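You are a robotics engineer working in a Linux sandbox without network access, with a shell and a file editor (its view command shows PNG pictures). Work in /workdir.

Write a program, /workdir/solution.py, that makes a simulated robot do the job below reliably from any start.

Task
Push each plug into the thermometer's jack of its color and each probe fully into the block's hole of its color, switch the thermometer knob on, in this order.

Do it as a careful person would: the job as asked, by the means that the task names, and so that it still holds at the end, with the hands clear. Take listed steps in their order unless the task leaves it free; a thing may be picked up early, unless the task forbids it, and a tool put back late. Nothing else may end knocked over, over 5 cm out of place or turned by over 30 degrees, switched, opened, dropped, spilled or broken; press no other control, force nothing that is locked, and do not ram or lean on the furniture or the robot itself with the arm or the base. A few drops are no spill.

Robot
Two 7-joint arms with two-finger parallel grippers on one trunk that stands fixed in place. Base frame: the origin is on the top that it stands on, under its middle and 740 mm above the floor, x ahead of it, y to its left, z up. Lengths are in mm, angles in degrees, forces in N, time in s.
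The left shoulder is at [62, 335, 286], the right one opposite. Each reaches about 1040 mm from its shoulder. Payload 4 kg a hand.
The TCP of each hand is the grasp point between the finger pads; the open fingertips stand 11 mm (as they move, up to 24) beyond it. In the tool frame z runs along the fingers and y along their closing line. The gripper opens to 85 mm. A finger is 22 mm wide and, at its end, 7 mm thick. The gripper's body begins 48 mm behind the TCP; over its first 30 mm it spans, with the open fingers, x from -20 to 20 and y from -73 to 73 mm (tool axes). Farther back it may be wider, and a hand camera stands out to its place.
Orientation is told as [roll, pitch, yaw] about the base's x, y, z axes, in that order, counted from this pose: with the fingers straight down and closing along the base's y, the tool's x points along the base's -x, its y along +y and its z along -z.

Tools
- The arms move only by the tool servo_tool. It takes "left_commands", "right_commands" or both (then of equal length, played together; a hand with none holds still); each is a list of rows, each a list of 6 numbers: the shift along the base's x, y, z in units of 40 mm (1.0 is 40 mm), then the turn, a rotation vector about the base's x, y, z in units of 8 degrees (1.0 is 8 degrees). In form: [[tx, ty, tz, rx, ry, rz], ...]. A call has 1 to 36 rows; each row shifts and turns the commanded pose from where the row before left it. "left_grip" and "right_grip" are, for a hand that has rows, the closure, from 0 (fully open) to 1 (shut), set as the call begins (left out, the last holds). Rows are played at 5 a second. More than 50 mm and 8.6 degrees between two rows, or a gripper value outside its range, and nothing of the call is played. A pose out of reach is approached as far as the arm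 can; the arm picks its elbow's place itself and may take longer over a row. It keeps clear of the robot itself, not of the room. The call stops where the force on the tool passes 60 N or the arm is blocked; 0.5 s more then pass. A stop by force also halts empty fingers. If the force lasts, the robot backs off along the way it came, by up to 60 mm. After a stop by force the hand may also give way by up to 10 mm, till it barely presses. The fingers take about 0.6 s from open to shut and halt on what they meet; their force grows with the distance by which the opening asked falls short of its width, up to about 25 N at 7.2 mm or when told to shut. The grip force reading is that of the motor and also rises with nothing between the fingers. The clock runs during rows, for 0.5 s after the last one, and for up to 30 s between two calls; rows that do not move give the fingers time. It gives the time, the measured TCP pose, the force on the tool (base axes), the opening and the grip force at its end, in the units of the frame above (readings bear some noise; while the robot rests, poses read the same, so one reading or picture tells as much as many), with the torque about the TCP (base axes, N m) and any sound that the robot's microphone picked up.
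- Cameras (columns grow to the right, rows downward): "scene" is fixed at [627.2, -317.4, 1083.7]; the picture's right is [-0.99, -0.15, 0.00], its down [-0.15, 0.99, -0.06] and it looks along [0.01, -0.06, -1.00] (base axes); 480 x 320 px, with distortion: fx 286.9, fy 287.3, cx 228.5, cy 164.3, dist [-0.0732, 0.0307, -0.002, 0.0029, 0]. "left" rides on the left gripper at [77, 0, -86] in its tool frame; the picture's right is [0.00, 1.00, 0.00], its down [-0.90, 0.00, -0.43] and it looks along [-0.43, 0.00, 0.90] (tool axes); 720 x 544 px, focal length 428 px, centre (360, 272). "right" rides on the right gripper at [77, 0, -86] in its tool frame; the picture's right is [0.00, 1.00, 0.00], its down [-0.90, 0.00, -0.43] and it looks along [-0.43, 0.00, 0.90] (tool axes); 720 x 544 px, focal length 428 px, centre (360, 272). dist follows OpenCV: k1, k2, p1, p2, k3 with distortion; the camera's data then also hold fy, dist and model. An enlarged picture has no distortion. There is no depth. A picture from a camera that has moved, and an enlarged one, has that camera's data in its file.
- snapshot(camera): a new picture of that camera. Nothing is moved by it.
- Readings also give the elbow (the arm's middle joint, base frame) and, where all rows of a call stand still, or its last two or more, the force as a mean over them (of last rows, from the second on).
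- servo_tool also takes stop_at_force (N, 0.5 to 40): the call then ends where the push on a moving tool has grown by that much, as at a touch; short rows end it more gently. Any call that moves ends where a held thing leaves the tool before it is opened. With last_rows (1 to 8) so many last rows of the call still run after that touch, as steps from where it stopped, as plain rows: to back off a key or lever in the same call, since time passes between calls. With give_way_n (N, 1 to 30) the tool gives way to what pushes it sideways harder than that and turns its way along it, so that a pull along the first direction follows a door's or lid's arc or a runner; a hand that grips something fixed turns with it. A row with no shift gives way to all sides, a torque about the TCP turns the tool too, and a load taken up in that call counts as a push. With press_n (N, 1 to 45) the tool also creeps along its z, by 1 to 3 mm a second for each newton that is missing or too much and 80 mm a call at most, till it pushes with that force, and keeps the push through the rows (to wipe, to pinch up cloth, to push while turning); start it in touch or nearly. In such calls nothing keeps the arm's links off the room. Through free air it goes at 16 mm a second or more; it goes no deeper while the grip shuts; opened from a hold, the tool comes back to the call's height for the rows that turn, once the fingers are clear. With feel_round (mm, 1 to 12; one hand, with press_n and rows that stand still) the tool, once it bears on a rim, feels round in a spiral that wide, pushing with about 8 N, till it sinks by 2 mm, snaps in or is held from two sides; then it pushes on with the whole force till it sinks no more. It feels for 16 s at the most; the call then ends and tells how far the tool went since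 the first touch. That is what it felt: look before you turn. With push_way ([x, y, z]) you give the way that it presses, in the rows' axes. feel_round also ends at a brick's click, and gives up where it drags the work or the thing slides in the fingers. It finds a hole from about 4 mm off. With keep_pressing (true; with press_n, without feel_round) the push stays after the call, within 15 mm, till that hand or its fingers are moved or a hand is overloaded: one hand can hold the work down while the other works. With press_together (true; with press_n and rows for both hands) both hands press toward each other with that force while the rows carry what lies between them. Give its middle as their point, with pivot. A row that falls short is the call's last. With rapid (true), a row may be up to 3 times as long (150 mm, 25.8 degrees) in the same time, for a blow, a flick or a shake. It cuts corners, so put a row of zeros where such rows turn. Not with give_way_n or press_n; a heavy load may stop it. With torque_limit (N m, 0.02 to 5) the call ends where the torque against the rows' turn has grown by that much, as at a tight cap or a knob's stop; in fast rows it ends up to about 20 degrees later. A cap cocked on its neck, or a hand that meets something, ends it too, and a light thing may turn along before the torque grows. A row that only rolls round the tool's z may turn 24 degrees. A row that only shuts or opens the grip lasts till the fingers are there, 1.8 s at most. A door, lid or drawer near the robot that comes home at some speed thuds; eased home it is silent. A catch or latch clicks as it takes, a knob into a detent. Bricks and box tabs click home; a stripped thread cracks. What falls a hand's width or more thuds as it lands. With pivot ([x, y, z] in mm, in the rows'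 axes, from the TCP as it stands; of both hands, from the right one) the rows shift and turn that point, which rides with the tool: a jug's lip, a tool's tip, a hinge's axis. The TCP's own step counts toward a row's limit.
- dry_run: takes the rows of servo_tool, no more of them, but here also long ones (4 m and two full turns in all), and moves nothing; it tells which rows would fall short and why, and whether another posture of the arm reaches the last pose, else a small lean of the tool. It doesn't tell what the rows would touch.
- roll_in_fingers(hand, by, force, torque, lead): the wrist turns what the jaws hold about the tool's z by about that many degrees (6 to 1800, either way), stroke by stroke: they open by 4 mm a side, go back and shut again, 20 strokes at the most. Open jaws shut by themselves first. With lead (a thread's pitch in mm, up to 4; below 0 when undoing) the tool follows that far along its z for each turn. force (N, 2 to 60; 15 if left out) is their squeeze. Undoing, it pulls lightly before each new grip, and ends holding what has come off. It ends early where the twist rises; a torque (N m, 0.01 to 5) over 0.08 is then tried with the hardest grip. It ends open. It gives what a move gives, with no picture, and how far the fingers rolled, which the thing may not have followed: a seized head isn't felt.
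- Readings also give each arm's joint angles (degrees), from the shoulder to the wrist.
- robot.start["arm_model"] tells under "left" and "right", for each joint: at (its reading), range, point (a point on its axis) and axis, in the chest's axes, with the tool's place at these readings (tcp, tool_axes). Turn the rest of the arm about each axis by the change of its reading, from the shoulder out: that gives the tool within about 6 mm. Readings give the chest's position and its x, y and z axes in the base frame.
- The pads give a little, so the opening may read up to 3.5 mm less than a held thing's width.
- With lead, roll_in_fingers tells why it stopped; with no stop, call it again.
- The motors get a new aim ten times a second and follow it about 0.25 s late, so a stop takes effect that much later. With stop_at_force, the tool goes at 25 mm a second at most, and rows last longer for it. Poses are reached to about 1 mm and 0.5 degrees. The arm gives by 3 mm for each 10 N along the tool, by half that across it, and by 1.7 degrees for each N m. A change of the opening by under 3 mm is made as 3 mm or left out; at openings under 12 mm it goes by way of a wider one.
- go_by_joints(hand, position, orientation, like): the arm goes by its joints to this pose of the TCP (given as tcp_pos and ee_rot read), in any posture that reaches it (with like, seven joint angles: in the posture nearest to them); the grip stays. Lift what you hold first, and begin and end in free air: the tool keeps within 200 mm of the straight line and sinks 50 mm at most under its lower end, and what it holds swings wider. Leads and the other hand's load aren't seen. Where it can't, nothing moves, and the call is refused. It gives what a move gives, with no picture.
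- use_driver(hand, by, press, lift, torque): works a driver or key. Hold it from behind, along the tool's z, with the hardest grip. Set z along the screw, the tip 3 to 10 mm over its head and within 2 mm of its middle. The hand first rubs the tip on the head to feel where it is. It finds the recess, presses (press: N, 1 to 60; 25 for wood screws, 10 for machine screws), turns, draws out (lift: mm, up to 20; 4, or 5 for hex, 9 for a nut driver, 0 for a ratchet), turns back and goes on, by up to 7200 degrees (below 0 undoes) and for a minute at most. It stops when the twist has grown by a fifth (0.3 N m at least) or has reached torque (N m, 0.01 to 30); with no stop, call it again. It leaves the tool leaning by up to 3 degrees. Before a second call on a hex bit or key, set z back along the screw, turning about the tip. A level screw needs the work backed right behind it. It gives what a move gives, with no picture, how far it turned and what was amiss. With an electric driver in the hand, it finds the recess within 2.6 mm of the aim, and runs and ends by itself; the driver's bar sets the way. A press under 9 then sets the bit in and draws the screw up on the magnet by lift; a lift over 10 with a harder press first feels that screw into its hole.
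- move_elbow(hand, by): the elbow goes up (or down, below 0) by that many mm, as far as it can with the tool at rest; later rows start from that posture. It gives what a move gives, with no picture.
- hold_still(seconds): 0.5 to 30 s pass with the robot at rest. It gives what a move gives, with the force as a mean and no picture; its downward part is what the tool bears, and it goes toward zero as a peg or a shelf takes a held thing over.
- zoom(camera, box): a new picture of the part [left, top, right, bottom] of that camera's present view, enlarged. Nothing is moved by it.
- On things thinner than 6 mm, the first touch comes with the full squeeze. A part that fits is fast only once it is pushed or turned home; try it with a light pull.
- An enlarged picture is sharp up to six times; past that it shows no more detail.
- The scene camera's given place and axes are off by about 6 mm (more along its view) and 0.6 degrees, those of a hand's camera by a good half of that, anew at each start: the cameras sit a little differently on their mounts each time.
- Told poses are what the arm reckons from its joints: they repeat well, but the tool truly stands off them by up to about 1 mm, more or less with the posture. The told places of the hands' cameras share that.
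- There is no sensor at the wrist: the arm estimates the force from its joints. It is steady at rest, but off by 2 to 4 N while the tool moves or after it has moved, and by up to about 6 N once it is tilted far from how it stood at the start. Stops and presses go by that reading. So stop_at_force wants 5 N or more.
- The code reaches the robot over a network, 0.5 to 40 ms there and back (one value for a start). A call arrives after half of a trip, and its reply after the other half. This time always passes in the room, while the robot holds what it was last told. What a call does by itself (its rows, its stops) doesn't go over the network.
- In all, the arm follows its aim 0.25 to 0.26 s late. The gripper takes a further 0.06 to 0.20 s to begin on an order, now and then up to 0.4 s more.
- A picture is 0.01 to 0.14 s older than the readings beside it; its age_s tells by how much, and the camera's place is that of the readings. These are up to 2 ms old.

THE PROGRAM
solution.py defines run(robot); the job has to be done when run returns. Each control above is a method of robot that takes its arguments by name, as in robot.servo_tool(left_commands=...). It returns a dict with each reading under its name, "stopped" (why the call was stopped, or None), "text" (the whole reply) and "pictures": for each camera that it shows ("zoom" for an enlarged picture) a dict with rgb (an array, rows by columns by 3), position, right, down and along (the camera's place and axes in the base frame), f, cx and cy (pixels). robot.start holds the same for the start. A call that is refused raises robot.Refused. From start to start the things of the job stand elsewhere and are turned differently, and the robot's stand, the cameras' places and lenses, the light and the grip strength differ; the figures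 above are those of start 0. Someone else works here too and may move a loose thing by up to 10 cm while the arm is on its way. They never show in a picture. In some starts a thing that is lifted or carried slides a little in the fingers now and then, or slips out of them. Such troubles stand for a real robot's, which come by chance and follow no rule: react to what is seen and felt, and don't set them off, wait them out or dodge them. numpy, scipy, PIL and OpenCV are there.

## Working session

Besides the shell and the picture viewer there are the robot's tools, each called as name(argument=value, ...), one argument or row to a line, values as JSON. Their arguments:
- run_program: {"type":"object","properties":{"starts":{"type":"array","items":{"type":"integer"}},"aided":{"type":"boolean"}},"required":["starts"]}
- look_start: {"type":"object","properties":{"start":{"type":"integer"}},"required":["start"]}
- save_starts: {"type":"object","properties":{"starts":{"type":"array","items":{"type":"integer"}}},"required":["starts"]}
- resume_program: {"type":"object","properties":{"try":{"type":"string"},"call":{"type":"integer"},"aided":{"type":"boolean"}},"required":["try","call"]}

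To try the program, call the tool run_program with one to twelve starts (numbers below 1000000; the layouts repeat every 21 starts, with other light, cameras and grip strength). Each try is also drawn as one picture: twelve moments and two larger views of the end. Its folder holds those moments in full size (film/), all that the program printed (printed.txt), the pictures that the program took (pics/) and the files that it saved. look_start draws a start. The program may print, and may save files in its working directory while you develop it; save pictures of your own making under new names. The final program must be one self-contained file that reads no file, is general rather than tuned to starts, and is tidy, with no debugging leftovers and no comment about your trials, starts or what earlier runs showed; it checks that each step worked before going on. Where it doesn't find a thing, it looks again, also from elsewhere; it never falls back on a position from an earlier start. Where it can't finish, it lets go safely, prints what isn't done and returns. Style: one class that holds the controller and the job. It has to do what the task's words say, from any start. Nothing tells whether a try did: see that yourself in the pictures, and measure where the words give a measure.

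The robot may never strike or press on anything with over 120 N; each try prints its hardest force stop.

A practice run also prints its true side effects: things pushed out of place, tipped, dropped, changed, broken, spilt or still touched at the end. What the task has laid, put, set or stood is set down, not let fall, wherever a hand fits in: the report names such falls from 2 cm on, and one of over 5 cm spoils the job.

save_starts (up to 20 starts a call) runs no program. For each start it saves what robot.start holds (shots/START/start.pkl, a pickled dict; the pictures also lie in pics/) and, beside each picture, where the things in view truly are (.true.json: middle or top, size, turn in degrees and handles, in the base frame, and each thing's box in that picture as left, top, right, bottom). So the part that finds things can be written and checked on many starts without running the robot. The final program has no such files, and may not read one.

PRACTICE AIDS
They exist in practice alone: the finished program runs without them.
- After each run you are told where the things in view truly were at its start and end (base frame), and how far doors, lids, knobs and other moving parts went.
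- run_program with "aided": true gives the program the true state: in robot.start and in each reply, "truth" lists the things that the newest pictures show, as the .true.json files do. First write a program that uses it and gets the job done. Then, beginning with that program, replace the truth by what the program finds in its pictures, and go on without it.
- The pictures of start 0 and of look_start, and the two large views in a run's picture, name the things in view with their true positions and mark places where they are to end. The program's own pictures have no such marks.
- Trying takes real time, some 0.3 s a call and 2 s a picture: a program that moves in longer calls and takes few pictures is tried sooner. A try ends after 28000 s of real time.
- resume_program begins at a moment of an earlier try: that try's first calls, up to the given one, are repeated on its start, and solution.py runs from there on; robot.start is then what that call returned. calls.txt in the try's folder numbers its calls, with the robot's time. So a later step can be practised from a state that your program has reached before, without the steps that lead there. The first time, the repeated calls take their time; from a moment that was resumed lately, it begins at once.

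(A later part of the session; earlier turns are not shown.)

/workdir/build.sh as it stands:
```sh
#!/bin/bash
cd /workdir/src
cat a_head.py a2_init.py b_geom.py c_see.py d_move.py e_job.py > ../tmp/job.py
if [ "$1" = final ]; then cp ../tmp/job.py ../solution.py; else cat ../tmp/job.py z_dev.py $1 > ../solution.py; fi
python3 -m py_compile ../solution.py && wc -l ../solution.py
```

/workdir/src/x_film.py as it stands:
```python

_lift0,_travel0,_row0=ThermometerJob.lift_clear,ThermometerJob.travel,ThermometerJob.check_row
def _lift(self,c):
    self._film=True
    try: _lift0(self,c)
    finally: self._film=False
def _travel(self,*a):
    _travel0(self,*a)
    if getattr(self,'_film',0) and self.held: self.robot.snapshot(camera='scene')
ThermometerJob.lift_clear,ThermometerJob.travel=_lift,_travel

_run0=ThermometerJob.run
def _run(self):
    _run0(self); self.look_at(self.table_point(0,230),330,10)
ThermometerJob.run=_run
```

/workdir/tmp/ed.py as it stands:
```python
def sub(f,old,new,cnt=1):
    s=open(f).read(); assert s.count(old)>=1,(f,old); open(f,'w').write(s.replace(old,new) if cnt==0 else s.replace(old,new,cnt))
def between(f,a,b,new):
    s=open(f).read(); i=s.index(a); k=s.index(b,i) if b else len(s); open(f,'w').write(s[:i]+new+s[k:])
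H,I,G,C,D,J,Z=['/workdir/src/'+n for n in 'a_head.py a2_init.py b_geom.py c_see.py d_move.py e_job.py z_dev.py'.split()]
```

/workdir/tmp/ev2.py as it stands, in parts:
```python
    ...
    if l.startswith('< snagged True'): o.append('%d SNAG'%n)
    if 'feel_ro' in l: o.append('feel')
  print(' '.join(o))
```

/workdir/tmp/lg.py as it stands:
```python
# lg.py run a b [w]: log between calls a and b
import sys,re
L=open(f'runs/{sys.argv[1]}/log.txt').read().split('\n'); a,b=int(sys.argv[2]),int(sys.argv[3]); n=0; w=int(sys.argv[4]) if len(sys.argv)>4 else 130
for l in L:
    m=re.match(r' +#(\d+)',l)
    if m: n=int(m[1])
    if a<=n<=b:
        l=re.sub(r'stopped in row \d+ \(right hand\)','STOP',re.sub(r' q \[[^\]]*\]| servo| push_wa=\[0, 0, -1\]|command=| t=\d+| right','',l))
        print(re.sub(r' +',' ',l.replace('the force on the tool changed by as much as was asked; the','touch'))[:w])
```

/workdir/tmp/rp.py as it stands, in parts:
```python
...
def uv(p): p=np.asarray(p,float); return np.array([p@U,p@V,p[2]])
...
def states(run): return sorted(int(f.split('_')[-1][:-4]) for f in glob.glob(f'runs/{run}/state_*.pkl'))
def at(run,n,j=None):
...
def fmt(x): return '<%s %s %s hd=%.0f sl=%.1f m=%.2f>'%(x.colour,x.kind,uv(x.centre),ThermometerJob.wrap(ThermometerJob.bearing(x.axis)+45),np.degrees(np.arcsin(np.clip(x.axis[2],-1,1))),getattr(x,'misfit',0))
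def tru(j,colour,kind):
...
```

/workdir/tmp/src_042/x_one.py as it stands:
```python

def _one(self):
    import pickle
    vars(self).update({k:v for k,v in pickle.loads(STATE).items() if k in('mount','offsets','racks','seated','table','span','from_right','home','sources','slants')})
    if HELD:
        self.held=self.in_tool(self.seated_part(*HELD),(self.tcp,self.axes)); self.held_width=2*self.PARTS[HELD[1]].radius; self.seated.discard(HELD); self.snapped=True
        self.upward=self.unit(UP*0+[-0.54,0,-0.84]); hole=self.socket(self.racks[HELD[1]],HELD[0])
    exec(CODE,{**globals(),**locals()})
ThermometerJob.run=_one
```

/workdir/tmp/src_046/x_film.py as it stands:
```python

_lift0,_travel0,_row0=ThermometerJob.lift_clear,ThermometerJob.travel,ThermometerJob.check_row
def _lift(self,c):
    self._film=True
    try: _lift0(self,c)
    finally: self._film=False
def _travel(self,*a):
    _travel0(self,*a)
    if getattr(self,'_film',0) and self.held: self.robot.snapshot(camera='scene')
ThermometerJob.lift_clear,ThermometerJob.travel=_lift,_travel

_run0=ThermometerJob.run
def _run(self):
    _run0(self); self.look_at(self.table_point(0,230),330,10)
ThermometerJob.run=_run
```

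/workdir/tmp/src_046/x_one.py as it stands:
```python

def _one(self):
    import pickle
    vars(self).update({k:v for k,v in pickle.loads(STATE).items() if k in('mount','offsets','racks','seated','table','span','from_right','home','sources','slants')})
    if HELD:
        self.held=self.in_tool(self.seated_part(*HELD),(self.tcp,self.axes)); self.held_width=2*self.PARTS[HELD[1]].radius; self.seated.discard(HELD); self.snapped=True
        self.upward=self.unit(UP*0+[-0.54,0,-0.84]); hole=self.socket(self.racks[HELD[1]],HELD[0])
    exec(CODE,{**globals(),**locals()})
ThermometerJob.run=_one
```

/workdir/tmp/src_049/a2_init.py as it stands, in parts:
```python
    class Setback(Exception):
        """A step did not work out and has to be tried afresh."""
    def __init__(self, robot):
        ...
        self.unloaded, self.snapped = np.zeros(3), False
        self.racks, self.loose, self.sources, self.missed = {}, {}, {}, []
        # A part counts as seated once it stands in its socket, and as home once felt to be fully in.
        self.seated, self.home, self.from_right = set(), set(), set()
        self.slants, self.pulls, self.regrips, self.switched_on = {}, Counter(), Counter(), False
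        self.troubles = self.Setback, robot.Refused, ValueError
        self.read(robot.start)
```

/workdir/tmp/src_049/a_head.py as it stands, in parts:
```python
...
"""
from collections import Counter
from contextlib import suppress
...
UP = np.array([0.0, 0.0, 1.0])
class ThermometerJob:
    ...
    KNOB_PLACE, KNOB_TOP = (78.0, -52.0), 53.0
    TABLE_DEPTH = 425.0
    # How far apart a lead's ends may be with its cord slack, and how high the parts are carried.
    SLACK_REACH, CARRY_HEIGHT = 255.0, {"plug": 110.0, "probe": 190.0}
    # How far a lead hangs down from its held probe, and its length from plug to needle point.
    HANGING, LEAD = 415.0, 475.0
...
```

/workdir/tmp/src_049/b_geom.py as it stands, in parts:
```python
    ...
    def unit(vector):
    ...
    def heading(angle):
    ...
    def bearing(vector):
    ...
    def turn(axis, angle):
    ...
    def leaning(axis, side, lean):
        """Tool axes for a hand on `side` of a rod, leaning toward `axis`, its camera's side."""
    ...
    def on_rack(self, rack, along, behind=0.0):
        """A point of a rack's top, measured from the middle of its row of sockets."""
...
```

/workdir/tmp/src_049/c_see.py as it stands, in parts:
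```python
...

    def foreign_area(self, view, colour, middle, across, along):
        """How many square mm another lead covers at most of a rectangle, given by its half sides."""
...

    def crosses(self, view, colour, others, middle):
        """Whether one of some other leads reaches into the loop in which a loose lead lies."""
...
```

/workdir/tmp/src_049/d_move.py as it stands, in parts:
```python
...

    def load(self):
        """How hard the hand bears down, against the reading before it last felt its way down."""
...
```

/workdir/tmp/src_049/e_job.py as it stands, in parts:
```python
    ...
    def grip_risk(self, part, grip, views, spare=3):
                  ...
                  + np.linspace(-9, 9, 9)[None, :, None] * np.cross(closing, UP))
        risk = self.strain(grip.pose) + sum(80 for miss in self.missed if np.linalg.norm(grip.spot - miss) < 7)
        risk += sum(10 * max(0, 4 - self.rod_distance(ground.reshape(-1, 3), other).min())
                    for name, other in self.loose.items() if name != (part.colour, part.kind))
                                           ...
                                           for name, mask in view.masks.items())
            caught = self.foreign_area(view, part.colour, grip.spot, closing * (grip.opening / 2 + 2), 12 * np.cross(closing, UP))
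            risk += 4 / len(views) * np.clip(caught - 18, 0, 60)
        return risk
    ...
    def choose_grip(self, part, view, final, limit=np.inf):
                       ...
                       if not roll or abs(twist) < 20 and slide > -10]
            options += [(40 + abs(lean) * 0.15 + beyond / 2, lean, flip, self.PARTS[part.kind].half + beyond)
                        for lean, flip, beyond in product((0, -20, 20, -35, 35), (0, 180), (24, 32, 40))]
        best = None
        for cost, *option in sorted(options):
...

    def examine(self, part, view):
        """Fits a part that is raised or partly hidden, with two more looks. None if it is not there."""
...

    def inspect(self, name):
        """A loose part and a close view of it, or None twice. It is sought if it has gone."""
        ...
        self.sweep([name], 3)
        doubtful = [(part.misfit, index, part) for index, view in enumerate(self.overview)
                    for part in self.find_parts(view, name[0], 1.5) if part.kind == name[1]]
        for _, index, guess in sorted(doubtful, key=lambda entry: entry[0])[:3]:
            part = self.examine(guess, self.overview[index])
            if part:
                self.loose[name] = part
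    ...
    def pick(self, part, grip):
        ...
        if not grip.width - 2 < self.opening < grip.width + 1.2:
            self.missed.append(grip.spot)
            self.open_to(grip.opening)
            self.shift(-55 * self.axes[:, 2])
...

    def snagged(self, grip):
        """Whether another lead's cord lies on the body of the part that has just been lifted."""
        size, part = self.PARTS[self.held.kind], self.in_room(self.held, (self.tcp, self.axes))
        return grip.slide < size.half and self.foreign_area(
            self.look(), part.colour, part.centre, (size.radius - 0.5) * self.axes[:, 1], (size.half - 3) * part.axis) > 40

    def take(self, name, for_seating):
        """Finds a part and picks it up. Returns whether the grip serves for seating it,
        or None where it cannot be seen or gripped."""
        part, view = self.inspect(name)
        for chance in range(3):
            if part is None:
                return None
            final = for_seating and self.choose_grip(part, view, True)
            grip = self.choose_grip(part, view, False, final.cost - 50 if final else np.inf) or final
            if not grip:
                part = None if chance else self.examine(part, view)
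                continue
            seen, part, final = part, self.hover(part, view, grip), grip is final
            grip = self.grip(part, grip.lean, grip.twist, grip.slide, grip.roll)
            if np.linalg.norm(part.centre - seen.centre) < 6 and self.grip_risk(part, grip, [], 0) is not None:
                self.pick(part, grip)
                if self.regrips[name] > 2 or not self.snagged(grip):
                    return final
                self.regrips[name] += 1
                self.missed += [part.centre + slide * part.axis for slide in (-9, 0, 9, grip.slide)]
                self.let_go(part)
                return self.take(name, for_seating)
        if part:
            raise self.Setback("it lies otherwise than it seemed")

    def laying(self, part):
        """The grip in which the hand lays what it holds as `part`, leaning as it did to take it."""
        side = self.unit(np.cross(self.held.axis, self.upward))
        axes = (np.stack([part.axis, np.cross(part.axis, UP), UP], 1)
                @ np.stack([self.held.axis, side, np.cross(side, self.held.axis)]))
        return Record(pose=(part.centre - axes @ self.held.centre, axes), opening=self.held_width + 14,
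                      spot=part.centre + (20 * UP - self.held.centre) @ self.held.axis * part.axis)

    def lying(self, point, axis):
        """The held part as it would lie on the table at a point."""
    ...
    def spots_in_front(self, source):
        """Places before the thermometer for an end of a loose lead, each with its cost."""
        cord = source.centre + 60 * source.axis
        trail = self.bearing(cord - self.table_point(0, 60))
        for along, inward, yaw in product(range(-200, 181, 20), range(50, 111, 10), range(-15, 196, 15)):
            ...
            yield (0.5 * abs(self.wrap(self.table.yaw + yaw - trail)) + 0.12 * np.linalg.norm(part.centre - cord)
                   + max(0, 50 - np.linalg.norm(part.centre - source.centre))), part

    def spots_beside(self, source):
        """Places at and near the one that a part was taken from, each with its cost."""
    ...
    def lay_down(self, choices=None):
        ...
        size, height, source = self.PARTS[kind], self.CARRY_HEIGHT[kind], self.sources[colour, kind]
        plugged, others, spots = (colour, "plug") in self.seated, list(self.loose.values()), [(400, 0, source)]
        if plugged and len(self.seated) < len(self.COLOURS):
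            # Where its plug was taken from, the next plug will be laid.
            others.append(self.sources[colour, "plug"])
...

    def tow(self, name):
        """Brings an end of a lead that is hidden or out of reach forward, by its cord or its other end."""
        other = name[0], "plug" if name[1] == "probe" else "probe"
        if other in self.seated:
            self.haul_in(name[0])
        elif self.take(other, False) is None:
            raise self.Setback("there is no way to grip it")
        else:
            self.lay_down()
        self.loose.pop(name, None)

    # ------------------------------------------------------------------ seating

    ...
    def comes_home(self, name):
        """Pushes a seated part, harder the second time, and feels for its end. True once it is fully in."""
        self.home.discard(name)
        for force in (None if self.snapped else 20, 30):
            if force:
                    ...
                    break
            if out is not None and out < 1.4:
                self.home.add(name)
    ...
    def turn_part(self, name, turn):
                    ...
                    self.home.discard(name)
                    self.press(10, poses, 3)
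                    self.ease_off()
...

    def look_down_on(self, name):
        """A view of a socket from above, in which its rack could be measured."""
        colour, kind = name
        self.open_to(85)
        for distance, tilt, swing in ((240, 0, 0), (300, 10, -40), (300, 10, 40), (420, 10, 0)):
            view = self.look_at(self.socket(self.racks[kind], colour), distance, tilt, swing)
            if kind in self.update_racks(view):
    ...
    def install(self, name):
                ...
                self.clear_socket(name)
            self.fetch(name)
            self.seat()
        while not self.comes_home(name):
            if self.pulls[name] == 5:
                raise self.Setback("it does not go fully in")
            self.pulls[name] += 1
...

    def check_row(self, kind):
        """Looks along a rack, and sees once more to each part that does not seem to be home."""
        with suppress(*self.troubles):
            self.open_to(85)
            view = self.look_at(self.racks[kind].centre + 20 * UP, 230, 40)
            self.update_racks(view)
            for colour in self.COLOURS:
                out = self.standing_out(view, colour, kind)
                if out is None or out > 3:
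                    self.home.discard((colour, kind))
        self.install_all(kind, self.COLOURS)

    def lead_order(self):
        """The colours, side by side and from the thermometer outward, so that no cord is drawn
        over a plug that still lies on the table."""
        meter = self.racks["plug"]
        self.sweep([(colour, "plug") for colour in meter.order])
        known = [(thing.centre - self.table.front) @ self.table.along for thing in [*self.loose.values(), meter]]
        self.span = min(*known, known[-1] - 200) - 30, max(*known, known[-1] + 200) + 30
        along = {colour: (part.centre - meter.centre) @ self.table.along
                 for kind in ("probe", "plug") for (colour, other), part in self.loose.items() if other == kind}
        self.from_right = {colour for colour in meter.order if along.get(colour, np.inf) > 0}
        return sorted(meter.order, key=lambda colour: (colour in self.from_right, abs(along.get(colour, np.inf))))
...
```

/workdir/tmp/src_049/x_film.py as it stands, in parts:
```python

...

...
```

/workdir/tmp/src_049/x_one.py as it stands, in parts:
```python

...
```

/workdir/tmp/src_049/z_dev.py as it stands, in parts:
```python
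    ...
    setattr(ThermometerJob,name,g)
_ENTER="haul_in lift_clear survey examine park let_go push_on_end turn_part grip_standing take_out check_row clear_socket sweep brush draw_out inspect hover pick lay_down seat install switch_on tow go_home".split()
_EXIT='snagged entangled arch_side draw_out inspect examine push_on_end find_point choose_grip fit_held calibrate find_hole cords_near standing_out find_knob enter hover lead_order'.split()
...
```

```bash
cd /workdir && export PYTHONPATH=$PYTHONPATH:tmp && cat > tmp/e50.py <<'E'
from ed import *
# areas by colour
between(C,'    def foreign_area(','    def crosses(','''    def area(self, view, colours, middle, across, along):
        """How many square mm one of some leads covers at most of a rectangle, given by its half sides."""
        steps = [np.linspace(-side, side, round(2 * np.linalg.norm(side))) for side in (across, along)]
        shown = (self.sample(view, view.masks[colour], middle + steps[0][:, None] + steps[1]) > 0.5 for colour in colours)
        # A cord's blurred edge can pass for another colour, so thin fringes are left out.
        return max(int(cv2.morphologyEx(np.uint8(mask), cv2.MORPH_OPEN, np.ones((2, 2))).sum()) for mask in shown)

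''')
sub(J,'''        risk = self.strain(grip.pose) + sum(80 for miss in self.missed if np.linalg.norm(grip.spot - miss) < 7)
''','''        risk = self.strain(grip.pose) + sum(max(0, 100 - 8 * np.linalg.norm(grip.spot - miss))
                                            for miss in self.missed[part.colour, part.kind])
''')
sub(J,'''            caught = self.foreign_area(view, part.colour, grip.spot, closing * (grip.opening / 2 + 2), 12 * np.cross(closing, UP))
''','''            caught = self.area(view, self.COLOURS.keys() - {part.colour}, grip.spot,
                               closing * (grip.opening / 2 + 2), 12 * np.cross(closing, UP))
''')
sub(J,'''            options += [(40 + abs(lean) * 0.15 + beyond / 2, lean, flip, self.PARTS[part.kind].half + beyond)
                        for lean, flip, beyond in product((0, -20, 20, -35, 35), (0, 180), (24, 32, 40))]
''','''            on_cord = [slide for slide in self.PARTS[part.kind].half + np.array([24, 32, 40])
                       if self.area(view, [part.colour], part.centre + slide * part.axis - 4 * UP,
                                    7 * self.unit(np.cross(part.axis, UP)), 8 * part.axis) > 25]
            options += [(35 + abs(lean) * 0.15 + slide / 2, lean, flip, slide)
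                        for lean, flip, slide in product((0, -20, 20, -35, 35), (0, 180), on_cord)]
''')
between(J,'    def examine(','    def inspect(','''    def examine(self, name, guess, view):
        """Fits a part that is raised or partly hidden, with two more looks. None if it is not there."""
        views = [view] + [self.look_at(guess.centre, 250, 22, swing) for swing in (-50, 50)]
        guesses = [Record(colour=guess.colour, kind=kind, centre=guess.centre, axis=sign * guess.axis)
                   for kind, sign in product(self.PARTS, (1, -1)) if (guess.colour, kind) not in self.seated]
        found = min((self.fit_anyhow(views, guess) for guess in guesses), key=lambda fit: fit.misfit)
        return found if found.kind == name[1] and found.missing < 0.3 else None

''')
sub(J,'''        doubtful = [(part.misfit, index, part) for index, view in enumerate(self.overview)
                    for part in self.find_parts(view, name[0], 1.5) if part.kind == name[1]]
        for _, index, guess in sorted(doubtful, key=lambda entry: entry[0])[:3]:
            part = self.examine(guess, self.overview[index])
''','''        doubtful = [(guess, view) for view in self.overview for guess in self.find_parts(view, name[0], 1.5)]
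        for guess, view in sorted(doubtful, key=lambda pair: (pair[0].kind != name[1], pair[0].misfit))[:3]:
            part = self.examine(name, guess, view)
''')
sub(J,"            self.missed.append(grip.spot)\n","            self.missed[part.colour, part.kind].append(grip.spot)\n")
between(J,'    def snagged(','    def take(','''    def snagged(self, grip):
        """Whether another lead's cord lies on the body of the part that has just been lifted.

        A gleam on the body can pass for another colour, but a cord also shows round it.
        """
        size, view, part = self.PARTS[self.held.kind], self.look(), self.in_room(self.held, (self.tcp, self.axes))
        on, near, around = (self.area(view, self.COLOURS.keys() - {part.colour}, part.centre,
                                      (size.radius + wider) * self.axes[:, 1], (size.half + longer) * part.axis)
                            for wider, longer in ((-0.5, -3), (1, 15), (38, 45)))
        return grip.slide < size.half and on > 40 and around > near + 50

    def make_room(self, part, view):
        """Slides a rack a little away from a part that lies too close to it to be gripped.
        False if that would not help."""
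        fingers, body = self.hand_balls(0)
        for kind, rack in self.racks.items():
            frame, middle = self.turn(UP, rack.yaw), self.on_rack(rack, 0, (rack.back - rack.front) / 2)
            local, half = ((part.centre - middle) @ frame)[:2], np.array([self.RACK_HALF, (rack.back + rack.front) / 2])
            side = np.argmax(np.abs(local) - half)
            way, beside = -np.sign(local[side]) * frame[:, side], frame[:, 1 - side]
            self.racks[kind] = Record(**{**vars(rack), "centre": rack.centre + self.NUDGE * way})
            helps = self.nudges[kind] < 2 and self.choose_grip(part, view, False, 150)
            self.racks[kind] = rack
            places = np.arange(12 - half[1 - side], half[1 - side] - 11, 10) if helps else []
            for place, lean, yaw in product(sorted(places, key=lambda place: abs(place - local[1 - side])),
                                            (90, 75, 60), (0, 180, 90, -90)):
                axes = self.leaning(UP, self.heading(self.bearing(-way) + yaw), lean)
                wall = middle * (1, 1, 0) - half[side] * way + place * beside
                tcp = wall - (16 if yaw % 180 == 0 else 12) * way + 22 * UP - 24 * axes[:, 2]
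                if (all(self.posture((tcp + offset, axes), 6) is not None for offset in (0, 70 * UP))
                        and self.rod_distance(tcp + fingers[:, :3] @ axes.T, part).min() > 7
                        and self.clearance((tcp + 5 * way, axes), body) > 0):
                    self.nudges[kind] += 1
                    self.open_to(0)
                    self.travel((tcp + 70 * UP, axes), self.safe_height())
                    self.lower(70, 70)
                    self.shift((self.NUDGE + 5) * way, 3, stop_at_force=20)
                    self.shift(-10 * way)
                    self.shift(70 * UP)
                    return True
        return False

''')
sub(J,'''            if not grip:
                part = None if chance else self.examine(part, view)
                continue
''','''            if not grip:
                if self.make_room(part, view):
                    return self.take(name, for_seating)
                part = None if chance else self.examine(name, part, view)
                continue
''')
sub(J,"                self.missed += [part.centre + slide * part.axis for slide in (-9, 0, 9, grip.slide)]\n",
      "                self.missed[name] += [part.centre + slide * part.axis for slide in (-9, 0, 9, grip.slide)]\n")
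sub(J,'''        """Places before the thermometer for an end of a loose lead, each with its cost."""
        cord = source.centre + 60 * source.axis
''','''        """Places before the thermometer for an end of a loose lead, each with its cost. Far ones
        would drag its other end along."""
        cord = source.centre + 60 * source.axis
        other = next((part for (colour, _), part in self.loose.items() if colour == source.colour), source)
''')
sub(J,'''                   + max(0, 50 - np.linalg.norm(part.centre - source.centre))), part
''','''                   + max(0, 50 - np.linalg.norm(part.centre - source.centre))
                   + 0.5 * max(0, np.linalg.norm(part.centre - other.centre) - 350)), part
''')
sub(J,'''        plugged, others, spots = (colour, "plug") in self.seated, list(self.loose.values()), [(400, 0, source)]
''','''        plugged, others, spots = (colour, "plug") in self.seated, list(self.loose.values()), [(400, 0, source)]
        self.missed[colour, kind].clear()
''')
between(J,'    def tow(','    # ------------------------------------------------------------------ seating','''    def tow(self, name):
        """Brings an end of a lead that is hidden or out of reach forward, by its cord or its other end."""
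        if name[1] == "probe":
            self.haul_in(name[0])
            self.loose.pop(name, None)
        else:
            self.lift_clear(name[0])

''')
sub(J,"            if out is not None and out < 1.4:","            if out is not None and out < 1.1:")
sub(J,"                    self.home.discard(name)\n                    self.press(10, poses, 3)","                    self.press(10, poses, 3)")
sub(J,'''    def look_down_on(self, name):
        """A view of a socket from above, in which its rack could be measured."""
        colour, kind = name
        self.open_to(85)
''','''    def look_down_on(self, name):
        """A view of a socket from above, in which its rack could be measured."""
        colour, kind = name
        self.open_wide()
''')
sub(J,'''        self.open_to(85)
        self.sweep([name])
''','''        self.open_wide()
        self.sweep([name])
''')
sub(J,'''        self.open_to(85)
        self.sweep([name], 2)
''','''        self.open_wide()
        self.sweep([name], 2)
''')
sub(J,'''            self.open_to(85)
            top, angle = self.find_knob()''','''            self.open_wide()
            top, angle = self.find_knob()''')
sub(J,'''            self.fetch(name)
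            self.seat()
        while not''','''            self.fetch(name)
            self.seat()
        else:
            self.look_down_on(name)
        while not''')
between(J,'    def check_row(','    def lead_order(','''    def check_row(self, kind):
        """Looks along a rack, and pushes once more on each part that does not seem to be home from
        any side. A cord may then lie under the fingertips."""
        doubtful = list(self.COLOURS)
        for swing in (0, -25, 25):
            with suppress(*self.troubles):
                if doubtful:
                    self.open_wide()
                    view = self.look_at(self.racks[kind].centre + 20 * UP, 230, 40, swing)
                    self.update_racks(view)
                    outs = {colour: self.standing_out(view, colour, kind) for colour in doubtful}
                    doubtful = [colour for colour, out in outs.items() if out is None or out > 3]
        for name in product(doubtful, [kind]):
            self.home.discard(name)
            with suppress(*self.troubles):
                self.look_down_on(name)
                out = self.push_on_end(name, 22)
                if out is not None and out < 4:
                    self.home.add(name)
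        self.install_all(kind, self.COLOURS)

''')
sub(D,'''    def load(self):''','''    def open_wide(self):
        """Opens the empty hand. Fingers that lie level among cords first dip and draw out lengthwise,
        so that a cord on them slides off."""
        tips, back = self.tcp + self.axes @ self.PADS, -self.axes[:, 2] * (1, 1, 0)
        for lean in (55, 45, 35) if self.axes[2, 2] > -0.5 else ():
            axes = self.leaning(UP, self.unit(back), lean)
            poses = [(tips - axes @ self.PADS - draw * axes[:, 2], axes) for draw in (10, 90)]
            if all(self.posture(pose, 6) is not None for pose in poses):
                self.play(self.between((self.tcp, self.axes), poses[0], self.PADS, 20) + self.between(*poses, self.PADS, 20))
                break
        self.open_to(85)

    def load(self):''')
sub(I,"self.racks, self.loose, self.sources, self.missed = {}, {}, {}, []","self.racks, self.loose, self.sources, self.missed = {}, {}, {}, defaultdict(list)")
sub(I,"        self.slants, self.pulls, self.regrips, self.switched_on = {}, Counter(), Counter(), False\n",
"        self.slants, self.switched_on = {}, False\n        self.pulls, self.regrips, self.nudges = Counter(), Counter(), Counter()\n")
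sub(H,"import Counter","import Counter, defaultdict")
sub(H,"    TABLE_DEPTH = 425.0\n","    TABLE_DEPTH = 425.0\n    # How far a rack is slid aside to make room for the fingers.\n    NUDGE = 16.0\n")
sub(Z,'_ENTER="','_ENTER="make_room ')
sub(Z,"_EXIT='","_EXIT='make_room ")
sub('/workdir/tmp/ev2.py',"    if 'feel_ro'","    if l.startswith('< make_room True'): o.append('%d NUDGE'%n)\n    if 'feel_ro'")
E
python3 tmp/e50.py && ./build.sh x_film.py && grep -n "foreign_area\|open_to(85)" src/*.py; cat > tmp/t117.py <<'E'
from rp import *
# examine offline
j,v=at('042_start99',255); g=[p for p in j.find_parts(v,'red',1.5)]; print([fmt(p) for p in g])
S=[s for s in states('042_start99') if s>259][:2]; print(S)
vs=iter([at('042_start99',n)[1] for n in S]*2); j.look_at=lambda *a: next(vs)
for k in ('plug','probe'):
    r=j.examine(('red',k),g[0],v); print(k,r and fmt(r))
print(tru(j,'red','probe'))
for run,n,c in (('042_start118',294,'yellow'),('042_start121',380,'red'),('042_start121',416,'yellow'),('042_start121',723,'yellow')):
    j,v=at(run,n); j.note_parts(v,j.COLOURS); p=j.loose.get((c,'probe')); 
    if not p: print('none'); continue
    g=j.choose_grip(p,v,False); print(run,fmt(p),g and (g.lean,g.twist,g.slide,g.cost))
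    j.open_to=lambda w:0; j.travel=lambda pose,h:print('  travel',uv(pose[0]),uv(pose[1][:,2]),uv(pose[1][:,0]),bool(j.route(pose,h))); j.lower=lambda *a:0; j.shift=lambda o,*a,**k:print('  shift',uv(o))
    print(j.make_room(p,v))
E
python3 tmp/t117.py
```

```text
1985 ../solution.py
src/d_move.py:185:        self.open_to(85)
src/x_drop.py:11:    self.fetch((colour,'plug')); self.seat(); self.open_to(85); self.sweep([name],2)
src/x_drop.py:14:    self.carry(self.table_point(middle+30*(k//5%5-2),-45)+60*UP); self.held=None; self.open_to(60); self.shift(80*UP); self.open_to(85)
['<red plug [813.5 191.   40. ] hd=-122 sl=-0.0 m=0.10>']
[261, 264]
plug None
probe <red probe [810.8 189.3  44.3] hd=-130 sl=25.2 m=0.08>
truth [828. 210.  33.] hd=227 tilt=68
042_start118 <yellow probe [830.6 177.8   7. ] hd=88 sl=0.0 m=0.09> None
  travel [836.2 173.5 116. ] [-0. -0. -1.] [-1. -0.  0.] True
  shift [-21.   -0.3  -0. ]
  shift [10.   0.1  0. ]
  shift [ 0.  0. 70.]
True
042_start121 <red probe [839.5 195.6   7. ] hd=77 sl=0.0 m=0.06> (-20, 0, np.float64(52.0), np.float64(293.46823501586914))
  travel [836.2 199.5 116. ] [-0. -0. -1.] [-1. -0.  0.] True
  shift [-21.   -0.7  -0. ]
  shift [10.   0.3  0. ]
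  shift [ 0.  0. 70.]
True
042_start121 <yellow probe [782.6 117.3   7. ] hd=-11 sl=-0.1 m=0.17> None
  travel [785.1 109.5 116. ] [-0.  0. -1.] [-0.  1.  0.] True
  shift [-0.7 21.   0. ]
  shift [  0.3 -10.   -0. ]
  shift [ 0.  0. 70.]
True
042_start121 <yellow probe [783.3 116.2   7. ] hd=171 sl=0.0 m=0.16> (0, 0, -62, np.float64(24.8))
  travel [782.6 107.9 116. ] [-0.  0. -1.] [-0.  1.  0.] True
  shift [-0.5 21.   0. ]
  shift [  0.3 -10.   -0. ]
  shift [ 0.  0. 70.]
True
```

```bash
cd /workdir && export PYTHONPATH=$PYTHONPATH:tmp && cat > tmp/e51.py <<'E'
from ed import *
between(J,'    def take(','    def laying(','''    def take(self, name, for_seating):
        """Finds a part and picks it up. Returns whether the grip serves for seating it,
        or None where it cannot be seen or gripped."""
        part, view = self.inspect(name)
        if part is None:
            return None
        for chance in range(3):
            final = for_seating and self.choose_grip(part, view, True)
            grip = self.choose_grip(part, view, False, final.cost - 50 if final else np.inf) or final
            if not grip and not chance:
                part = self.examine(name, part, view) or part
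                continue
            if (not grip or grip.cost > 150) and self.make_room(part, view):
                return self.take(name, for_seating)
            if not grip:
                return None
            seen, part, final = part, self.hover(part, view, grip), grip is final
            grip = self.grip(part, grip.lean, grip.twist, grip.slide, grip.roll)
            if np.linalg.norm(part.centre - seen.centre) < 6 and self.grip_risk(part, grip, [], 0) is not None:
                self.pick(part, grip)
                if self.regrips[name] > 2 or not self.snagged(grip):
                    return final
                self.regrips[name] += 1
                self.missed[name] += [part.centre + slide * part.axis for slide in (-9, 0, 9, grip.slide)]
                self.let_go(part)
                return self.take(name, for_seating)
        raise self.Setback("it lies otherwise than it seemed")

''')
sub(J,'''            helps = self.nudges[kind] < 2 and self.choose_grip(part, view, False, 150)
''','''            helps = (self.nudges[kind] < 2 and 0 < abs(local[side]) - half[side] < 30
                     and self.choose_grip(part, view, False, 100))
''')
sub(J,"self.lower(70, 70)","self.lower(70, 10)")
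E
python3 tmp/e51.py && python3 tmp/mk.py 042_start118 286 None "self.park(('yellow','probe')); self.install_all('plug',['blue']); self.look_at(self.table_point(0,200),400,10)"; grep -n "^ *28[5-8]" runs/042_start118/calls.txt; ls runs/042_start118 | grep -v state | head
```

```text
state 282
285:285 500.8 s servo_tool
286:286 502.3 s servo_tool
287:287 503.6 s servo_tool
288:288 505.3 s servo_tool
calls.txt
film
film.png
log.txt
pics
printed.txt
solution.py
```

resume_program(
  try="042_start118",
  call=287,
  aided=true,
)

```text
start 118: the program ran to its end; ended at 727 s after 106 calls; force stops 0; side effects: none; picture: runs/043_start118/film.png
truly, at the start (base frame, mm): red lead middle [908.0, -465.0, 2.0]; red plug middle [829.0, -564.0, 6.0], turned -48.0 degrees; red probe middle [775.0, -554.0, 7.0], turned -48.0 degrees; yellow lead middle [820.0, -379.0, 2.0]; yellow plug middle [768.0, -494.0, 6.0], turned -34.0 degrees; yellow probe middle [713.0, -499.0, 7.0], turned -34.0 degrees; green lead middle [580.0, -35.0, 1.0]; green plug middle [536.0, -136.0, 6.0], turned -19.0 degrees; green probe middle [484.0, -155.0, 7.0], turned -18.0 degrees; blue lead middle [950.0, -539.0, 2.0]; blue plug middle [873.0, -640.0, 6.0], turned -47.0 degrees; blue probe middle [819.0, -632.0, 7.0], turned -47.0 degrees; purple lead middle [576.0, -163.0, 2.0]; purple plug middle [512.0, -272.0, 6.0], turned -40.0 degrees; purple probe middle [457.0, -271.0, 7.0], turned -40.0 degrees; thermometer knob middle [654.0, -453.0, 43.0], turned to 0.0 degrees (shut 0.0, open 90.0)
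truly, at the end (base frame, mm): red lead middle [505.0, -262.0, 37.0]; red plug middle [563.0, -296.0, 46.0], turned -42.0 degrees; red probe middle [379.0, -292.0, 7.0], turned 66.0 degrees; yellow lead middle [511.0, -320.0, 42.0]; yellow plug middle [594.0, -324.0, 46.0], turned -45.0 degrees; yellow probe middle [522.0, -486.0, 7.0], turned -169.0 degrees; green lead middle [615.0, -276.0, 49.0]; green plug middle [624.0, -353.0, 46.0], turned 2.0 degrees; green probe middle [462.0, -124.0, 7.0], turned -132.0 degrees; blue lead middle [670.0, -506.0, 31.0]; blue plug middle [655.0, -382.0, 46.0], turned -55.0 degrees; blue probe middle [825.0, -543.0, 7.0], turned 125.0 degrees; purple lead middle [638.0, -317.0, 44.0]; purple plug middle [685.0, -411.0, 46.0], turned -48.0 degrees; purple probe middle [446.0, -249.0, 7.0], turned 94.0 degrees; thermometer knob middle [645.0, -444.0, 43.0], turned to 0.0 degrees (shut 0.0, open 90.0)
truly, parts that move: thermometer knob turns from 0 (shut) to 90 (open) degrees: 0 at the start, 0 to 0 on the way, 0 at the end
real 162 s
```

```bash
cd /workdir && export PYTHONPATH=$PYTHONPATH:tmp; python3 tmp/ev2.py 043_start118; python3 tmp/lg.py 043_start118 0 32 130 | head -75
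```

```text
043_start118 
0 yellow probe park 7 examine 18 NUDGE 32 lay(689,47,156) 
35 blue plug 56 lay(766,62,-0) 74 seat feel snap out=1 felt=0.3
> park ((yellow,probe))
 #1 3 grip=0.0 [503.5 71.5 99.6] F [0.7 0. 0.9] w 85.2 
> sweep (((yellow,probe)),2)
 #2 15 [615.7 92.9 346. ] F [0.2 0.9 1.2] w 85.2 
 #3 snapshot
 #4 11 [868.3 65.3 302.1] F [0. 1.1 2.2] w 85.2 
 #5 snapshot
loose (<red probe c=[503.7 70.9 7. ] hd=21 sl=0 m=0.07>,<green probe c=[445.4 240.8 7. ] hd=2 sl=0 m=0.06>,<purple probe c=[514.2 
> inspect ((yellow,probe))
 #6 9 [830.1 107.6 144.2] F [0.6 3.3 3.2] w 85.2 
 #7 snapshot
< inspect (<yellow probe c=[830.8 177.7 7. ] hd=88 sl=0 m=0.09>,<view 7>)
 truth [830.1 147.1 7. ] hd 268.0 tilt 90 err [-0.5 0.7 -0. ]
< choose_grip None
> examine ((yellow,probe),<yellow probe c=[830.8 177.7 7. ] hd=88 sl=0 m=0.09>,<view 7>)
 #8 12 [752.4 112.3 124.3] F [0.8 0.4 3.9] w 85.2 
 #9 snapshot
> go_home ()
 #10 9 [693.2 182.2 326.3] F [ 1.1 -0.1 2.2] w 85.2 
 #11 14 [874. 85.3 123.8] F [0.1 2.3 1.2] w 85.2 
 #12 snapshot
< examine None
< choose_grip None
> make_room (<yellow probe c=[830.8 177.7 7. ] hd=88 sl=0 m=0.09>,<view 7>)
< choose_grip <grip -20 0 9 r12 cost 31>
 #13 3 grip=1.0 [873.8 85.3 124.1] F [0.1 2. 1.7] w 0.0 
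 #14 16 [836.4 172.3 115.2] F [0.4 1.1 2.4] w 0.0 
 #15 24 stop_at=6 [836.4 172.7 46.1] F [0.6 1.7 4.1] w 0.0 
 #16 7 stop_at=20 [816.1 173. 45.7] F [3. 0.4 0.9] w 0.0 
 #17 1 [824.9 172.7 45.7] F [-1.4 1.3 3.2] w 0.0 
 #18 4 [825.9 172.4 115.6] F [0.6 0.5 0.9] w 0.0 
< make_room True
> inspect ((yellow,probe))
 #19 18 [831.6 106.3 145.6] F [1.4 1.3 1.7] w 0.0 
 #20 snapshot
< inspect (<yellow probe c=[830.7 177.9 7. ] hd=88 sl=0 m=0.07>,<view 20>)
 truth [829.4 146.4 7. ] hd 268.0 tilt 90 err [ 0.1 1.6 -0. ]
< choose_grip <grip -45 15 -62 r0 cost 41>
> hover (<yellow probe c=[830.7 177.9 7. ] hd=88 sl=0 m=0.07>,<view 20>,<grip -45 15 -62 r0 cost 41>)
 #21 3 grip=0.47 [831.3 106.4 145.4] F [1.4 1.3 1.8] w 44.7 
 #22 10 [831.1 106.2 80.6] F [0.7 1.4 2.3] w 44.7 
 #23 snapshot
< hover <yellow probe c=[830.7 178.2 7. ] hd=88 sl=0 m=0.08>
 truth [829.4 146.4 7. ] hd 268.0 tilt 90 err [ 0.1 1.8 -0. ]
> pick (<yellow probe c=[830.7 178.2 7. ] hd=88 sl=0 m=0.08>,<grip -45 15 -62 r0 cost -1>)
 #24 3 grip=0.76 [831.1 106.2 80.9] F [0.6 1.4 2.4] w 20.7 
 #25 3 [831.4 105.8 41.9] F [3. 1.5 4.4] w 20.4 
 #26 2 [830.8 105.9 41.6] F [3.6 0.8 5.7] w 20.4 
 #27 7 stop_at=6 [829.4 106.7 24.9] F [-0.1 2.8 7.2] w 20.7 
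 #28 4 grip=1.0 [829.4 106.9 24.9] F [-0.9 0.7 7.8] w 3.9 
 #29 4 [829.4 106.1 67.1] F [ 1. 1.6 -0.7] w 3.9 
 #30 snapshot
< snagged False
> lay_down ()
 #31 20 [632.7 55.4 341.4] F [0.4 1.7 1.6] w 3.9 
 #32 18 [754.8 19. 54.8] F [-0. 4. 2.] w 3.9 
> let_go (<yellow probe c=[689.4 47.8 7. ] hd=156 sl=0>)
```

```bash
cd /workdir && export PYTHONPATH=$PYTHONPATH:tmp && python3 - <<'E'
from ed import *
sub(J,"                    self.shift(70 * UP)\n                    return True\n        return False","                    self.shift(70 * UP)\n                    self.open_wide()\n                    return True\n        return False")
E
./build.sh x_film.py && cp -r src tmp/src_051
```

```text
1988 ../solution.py
```

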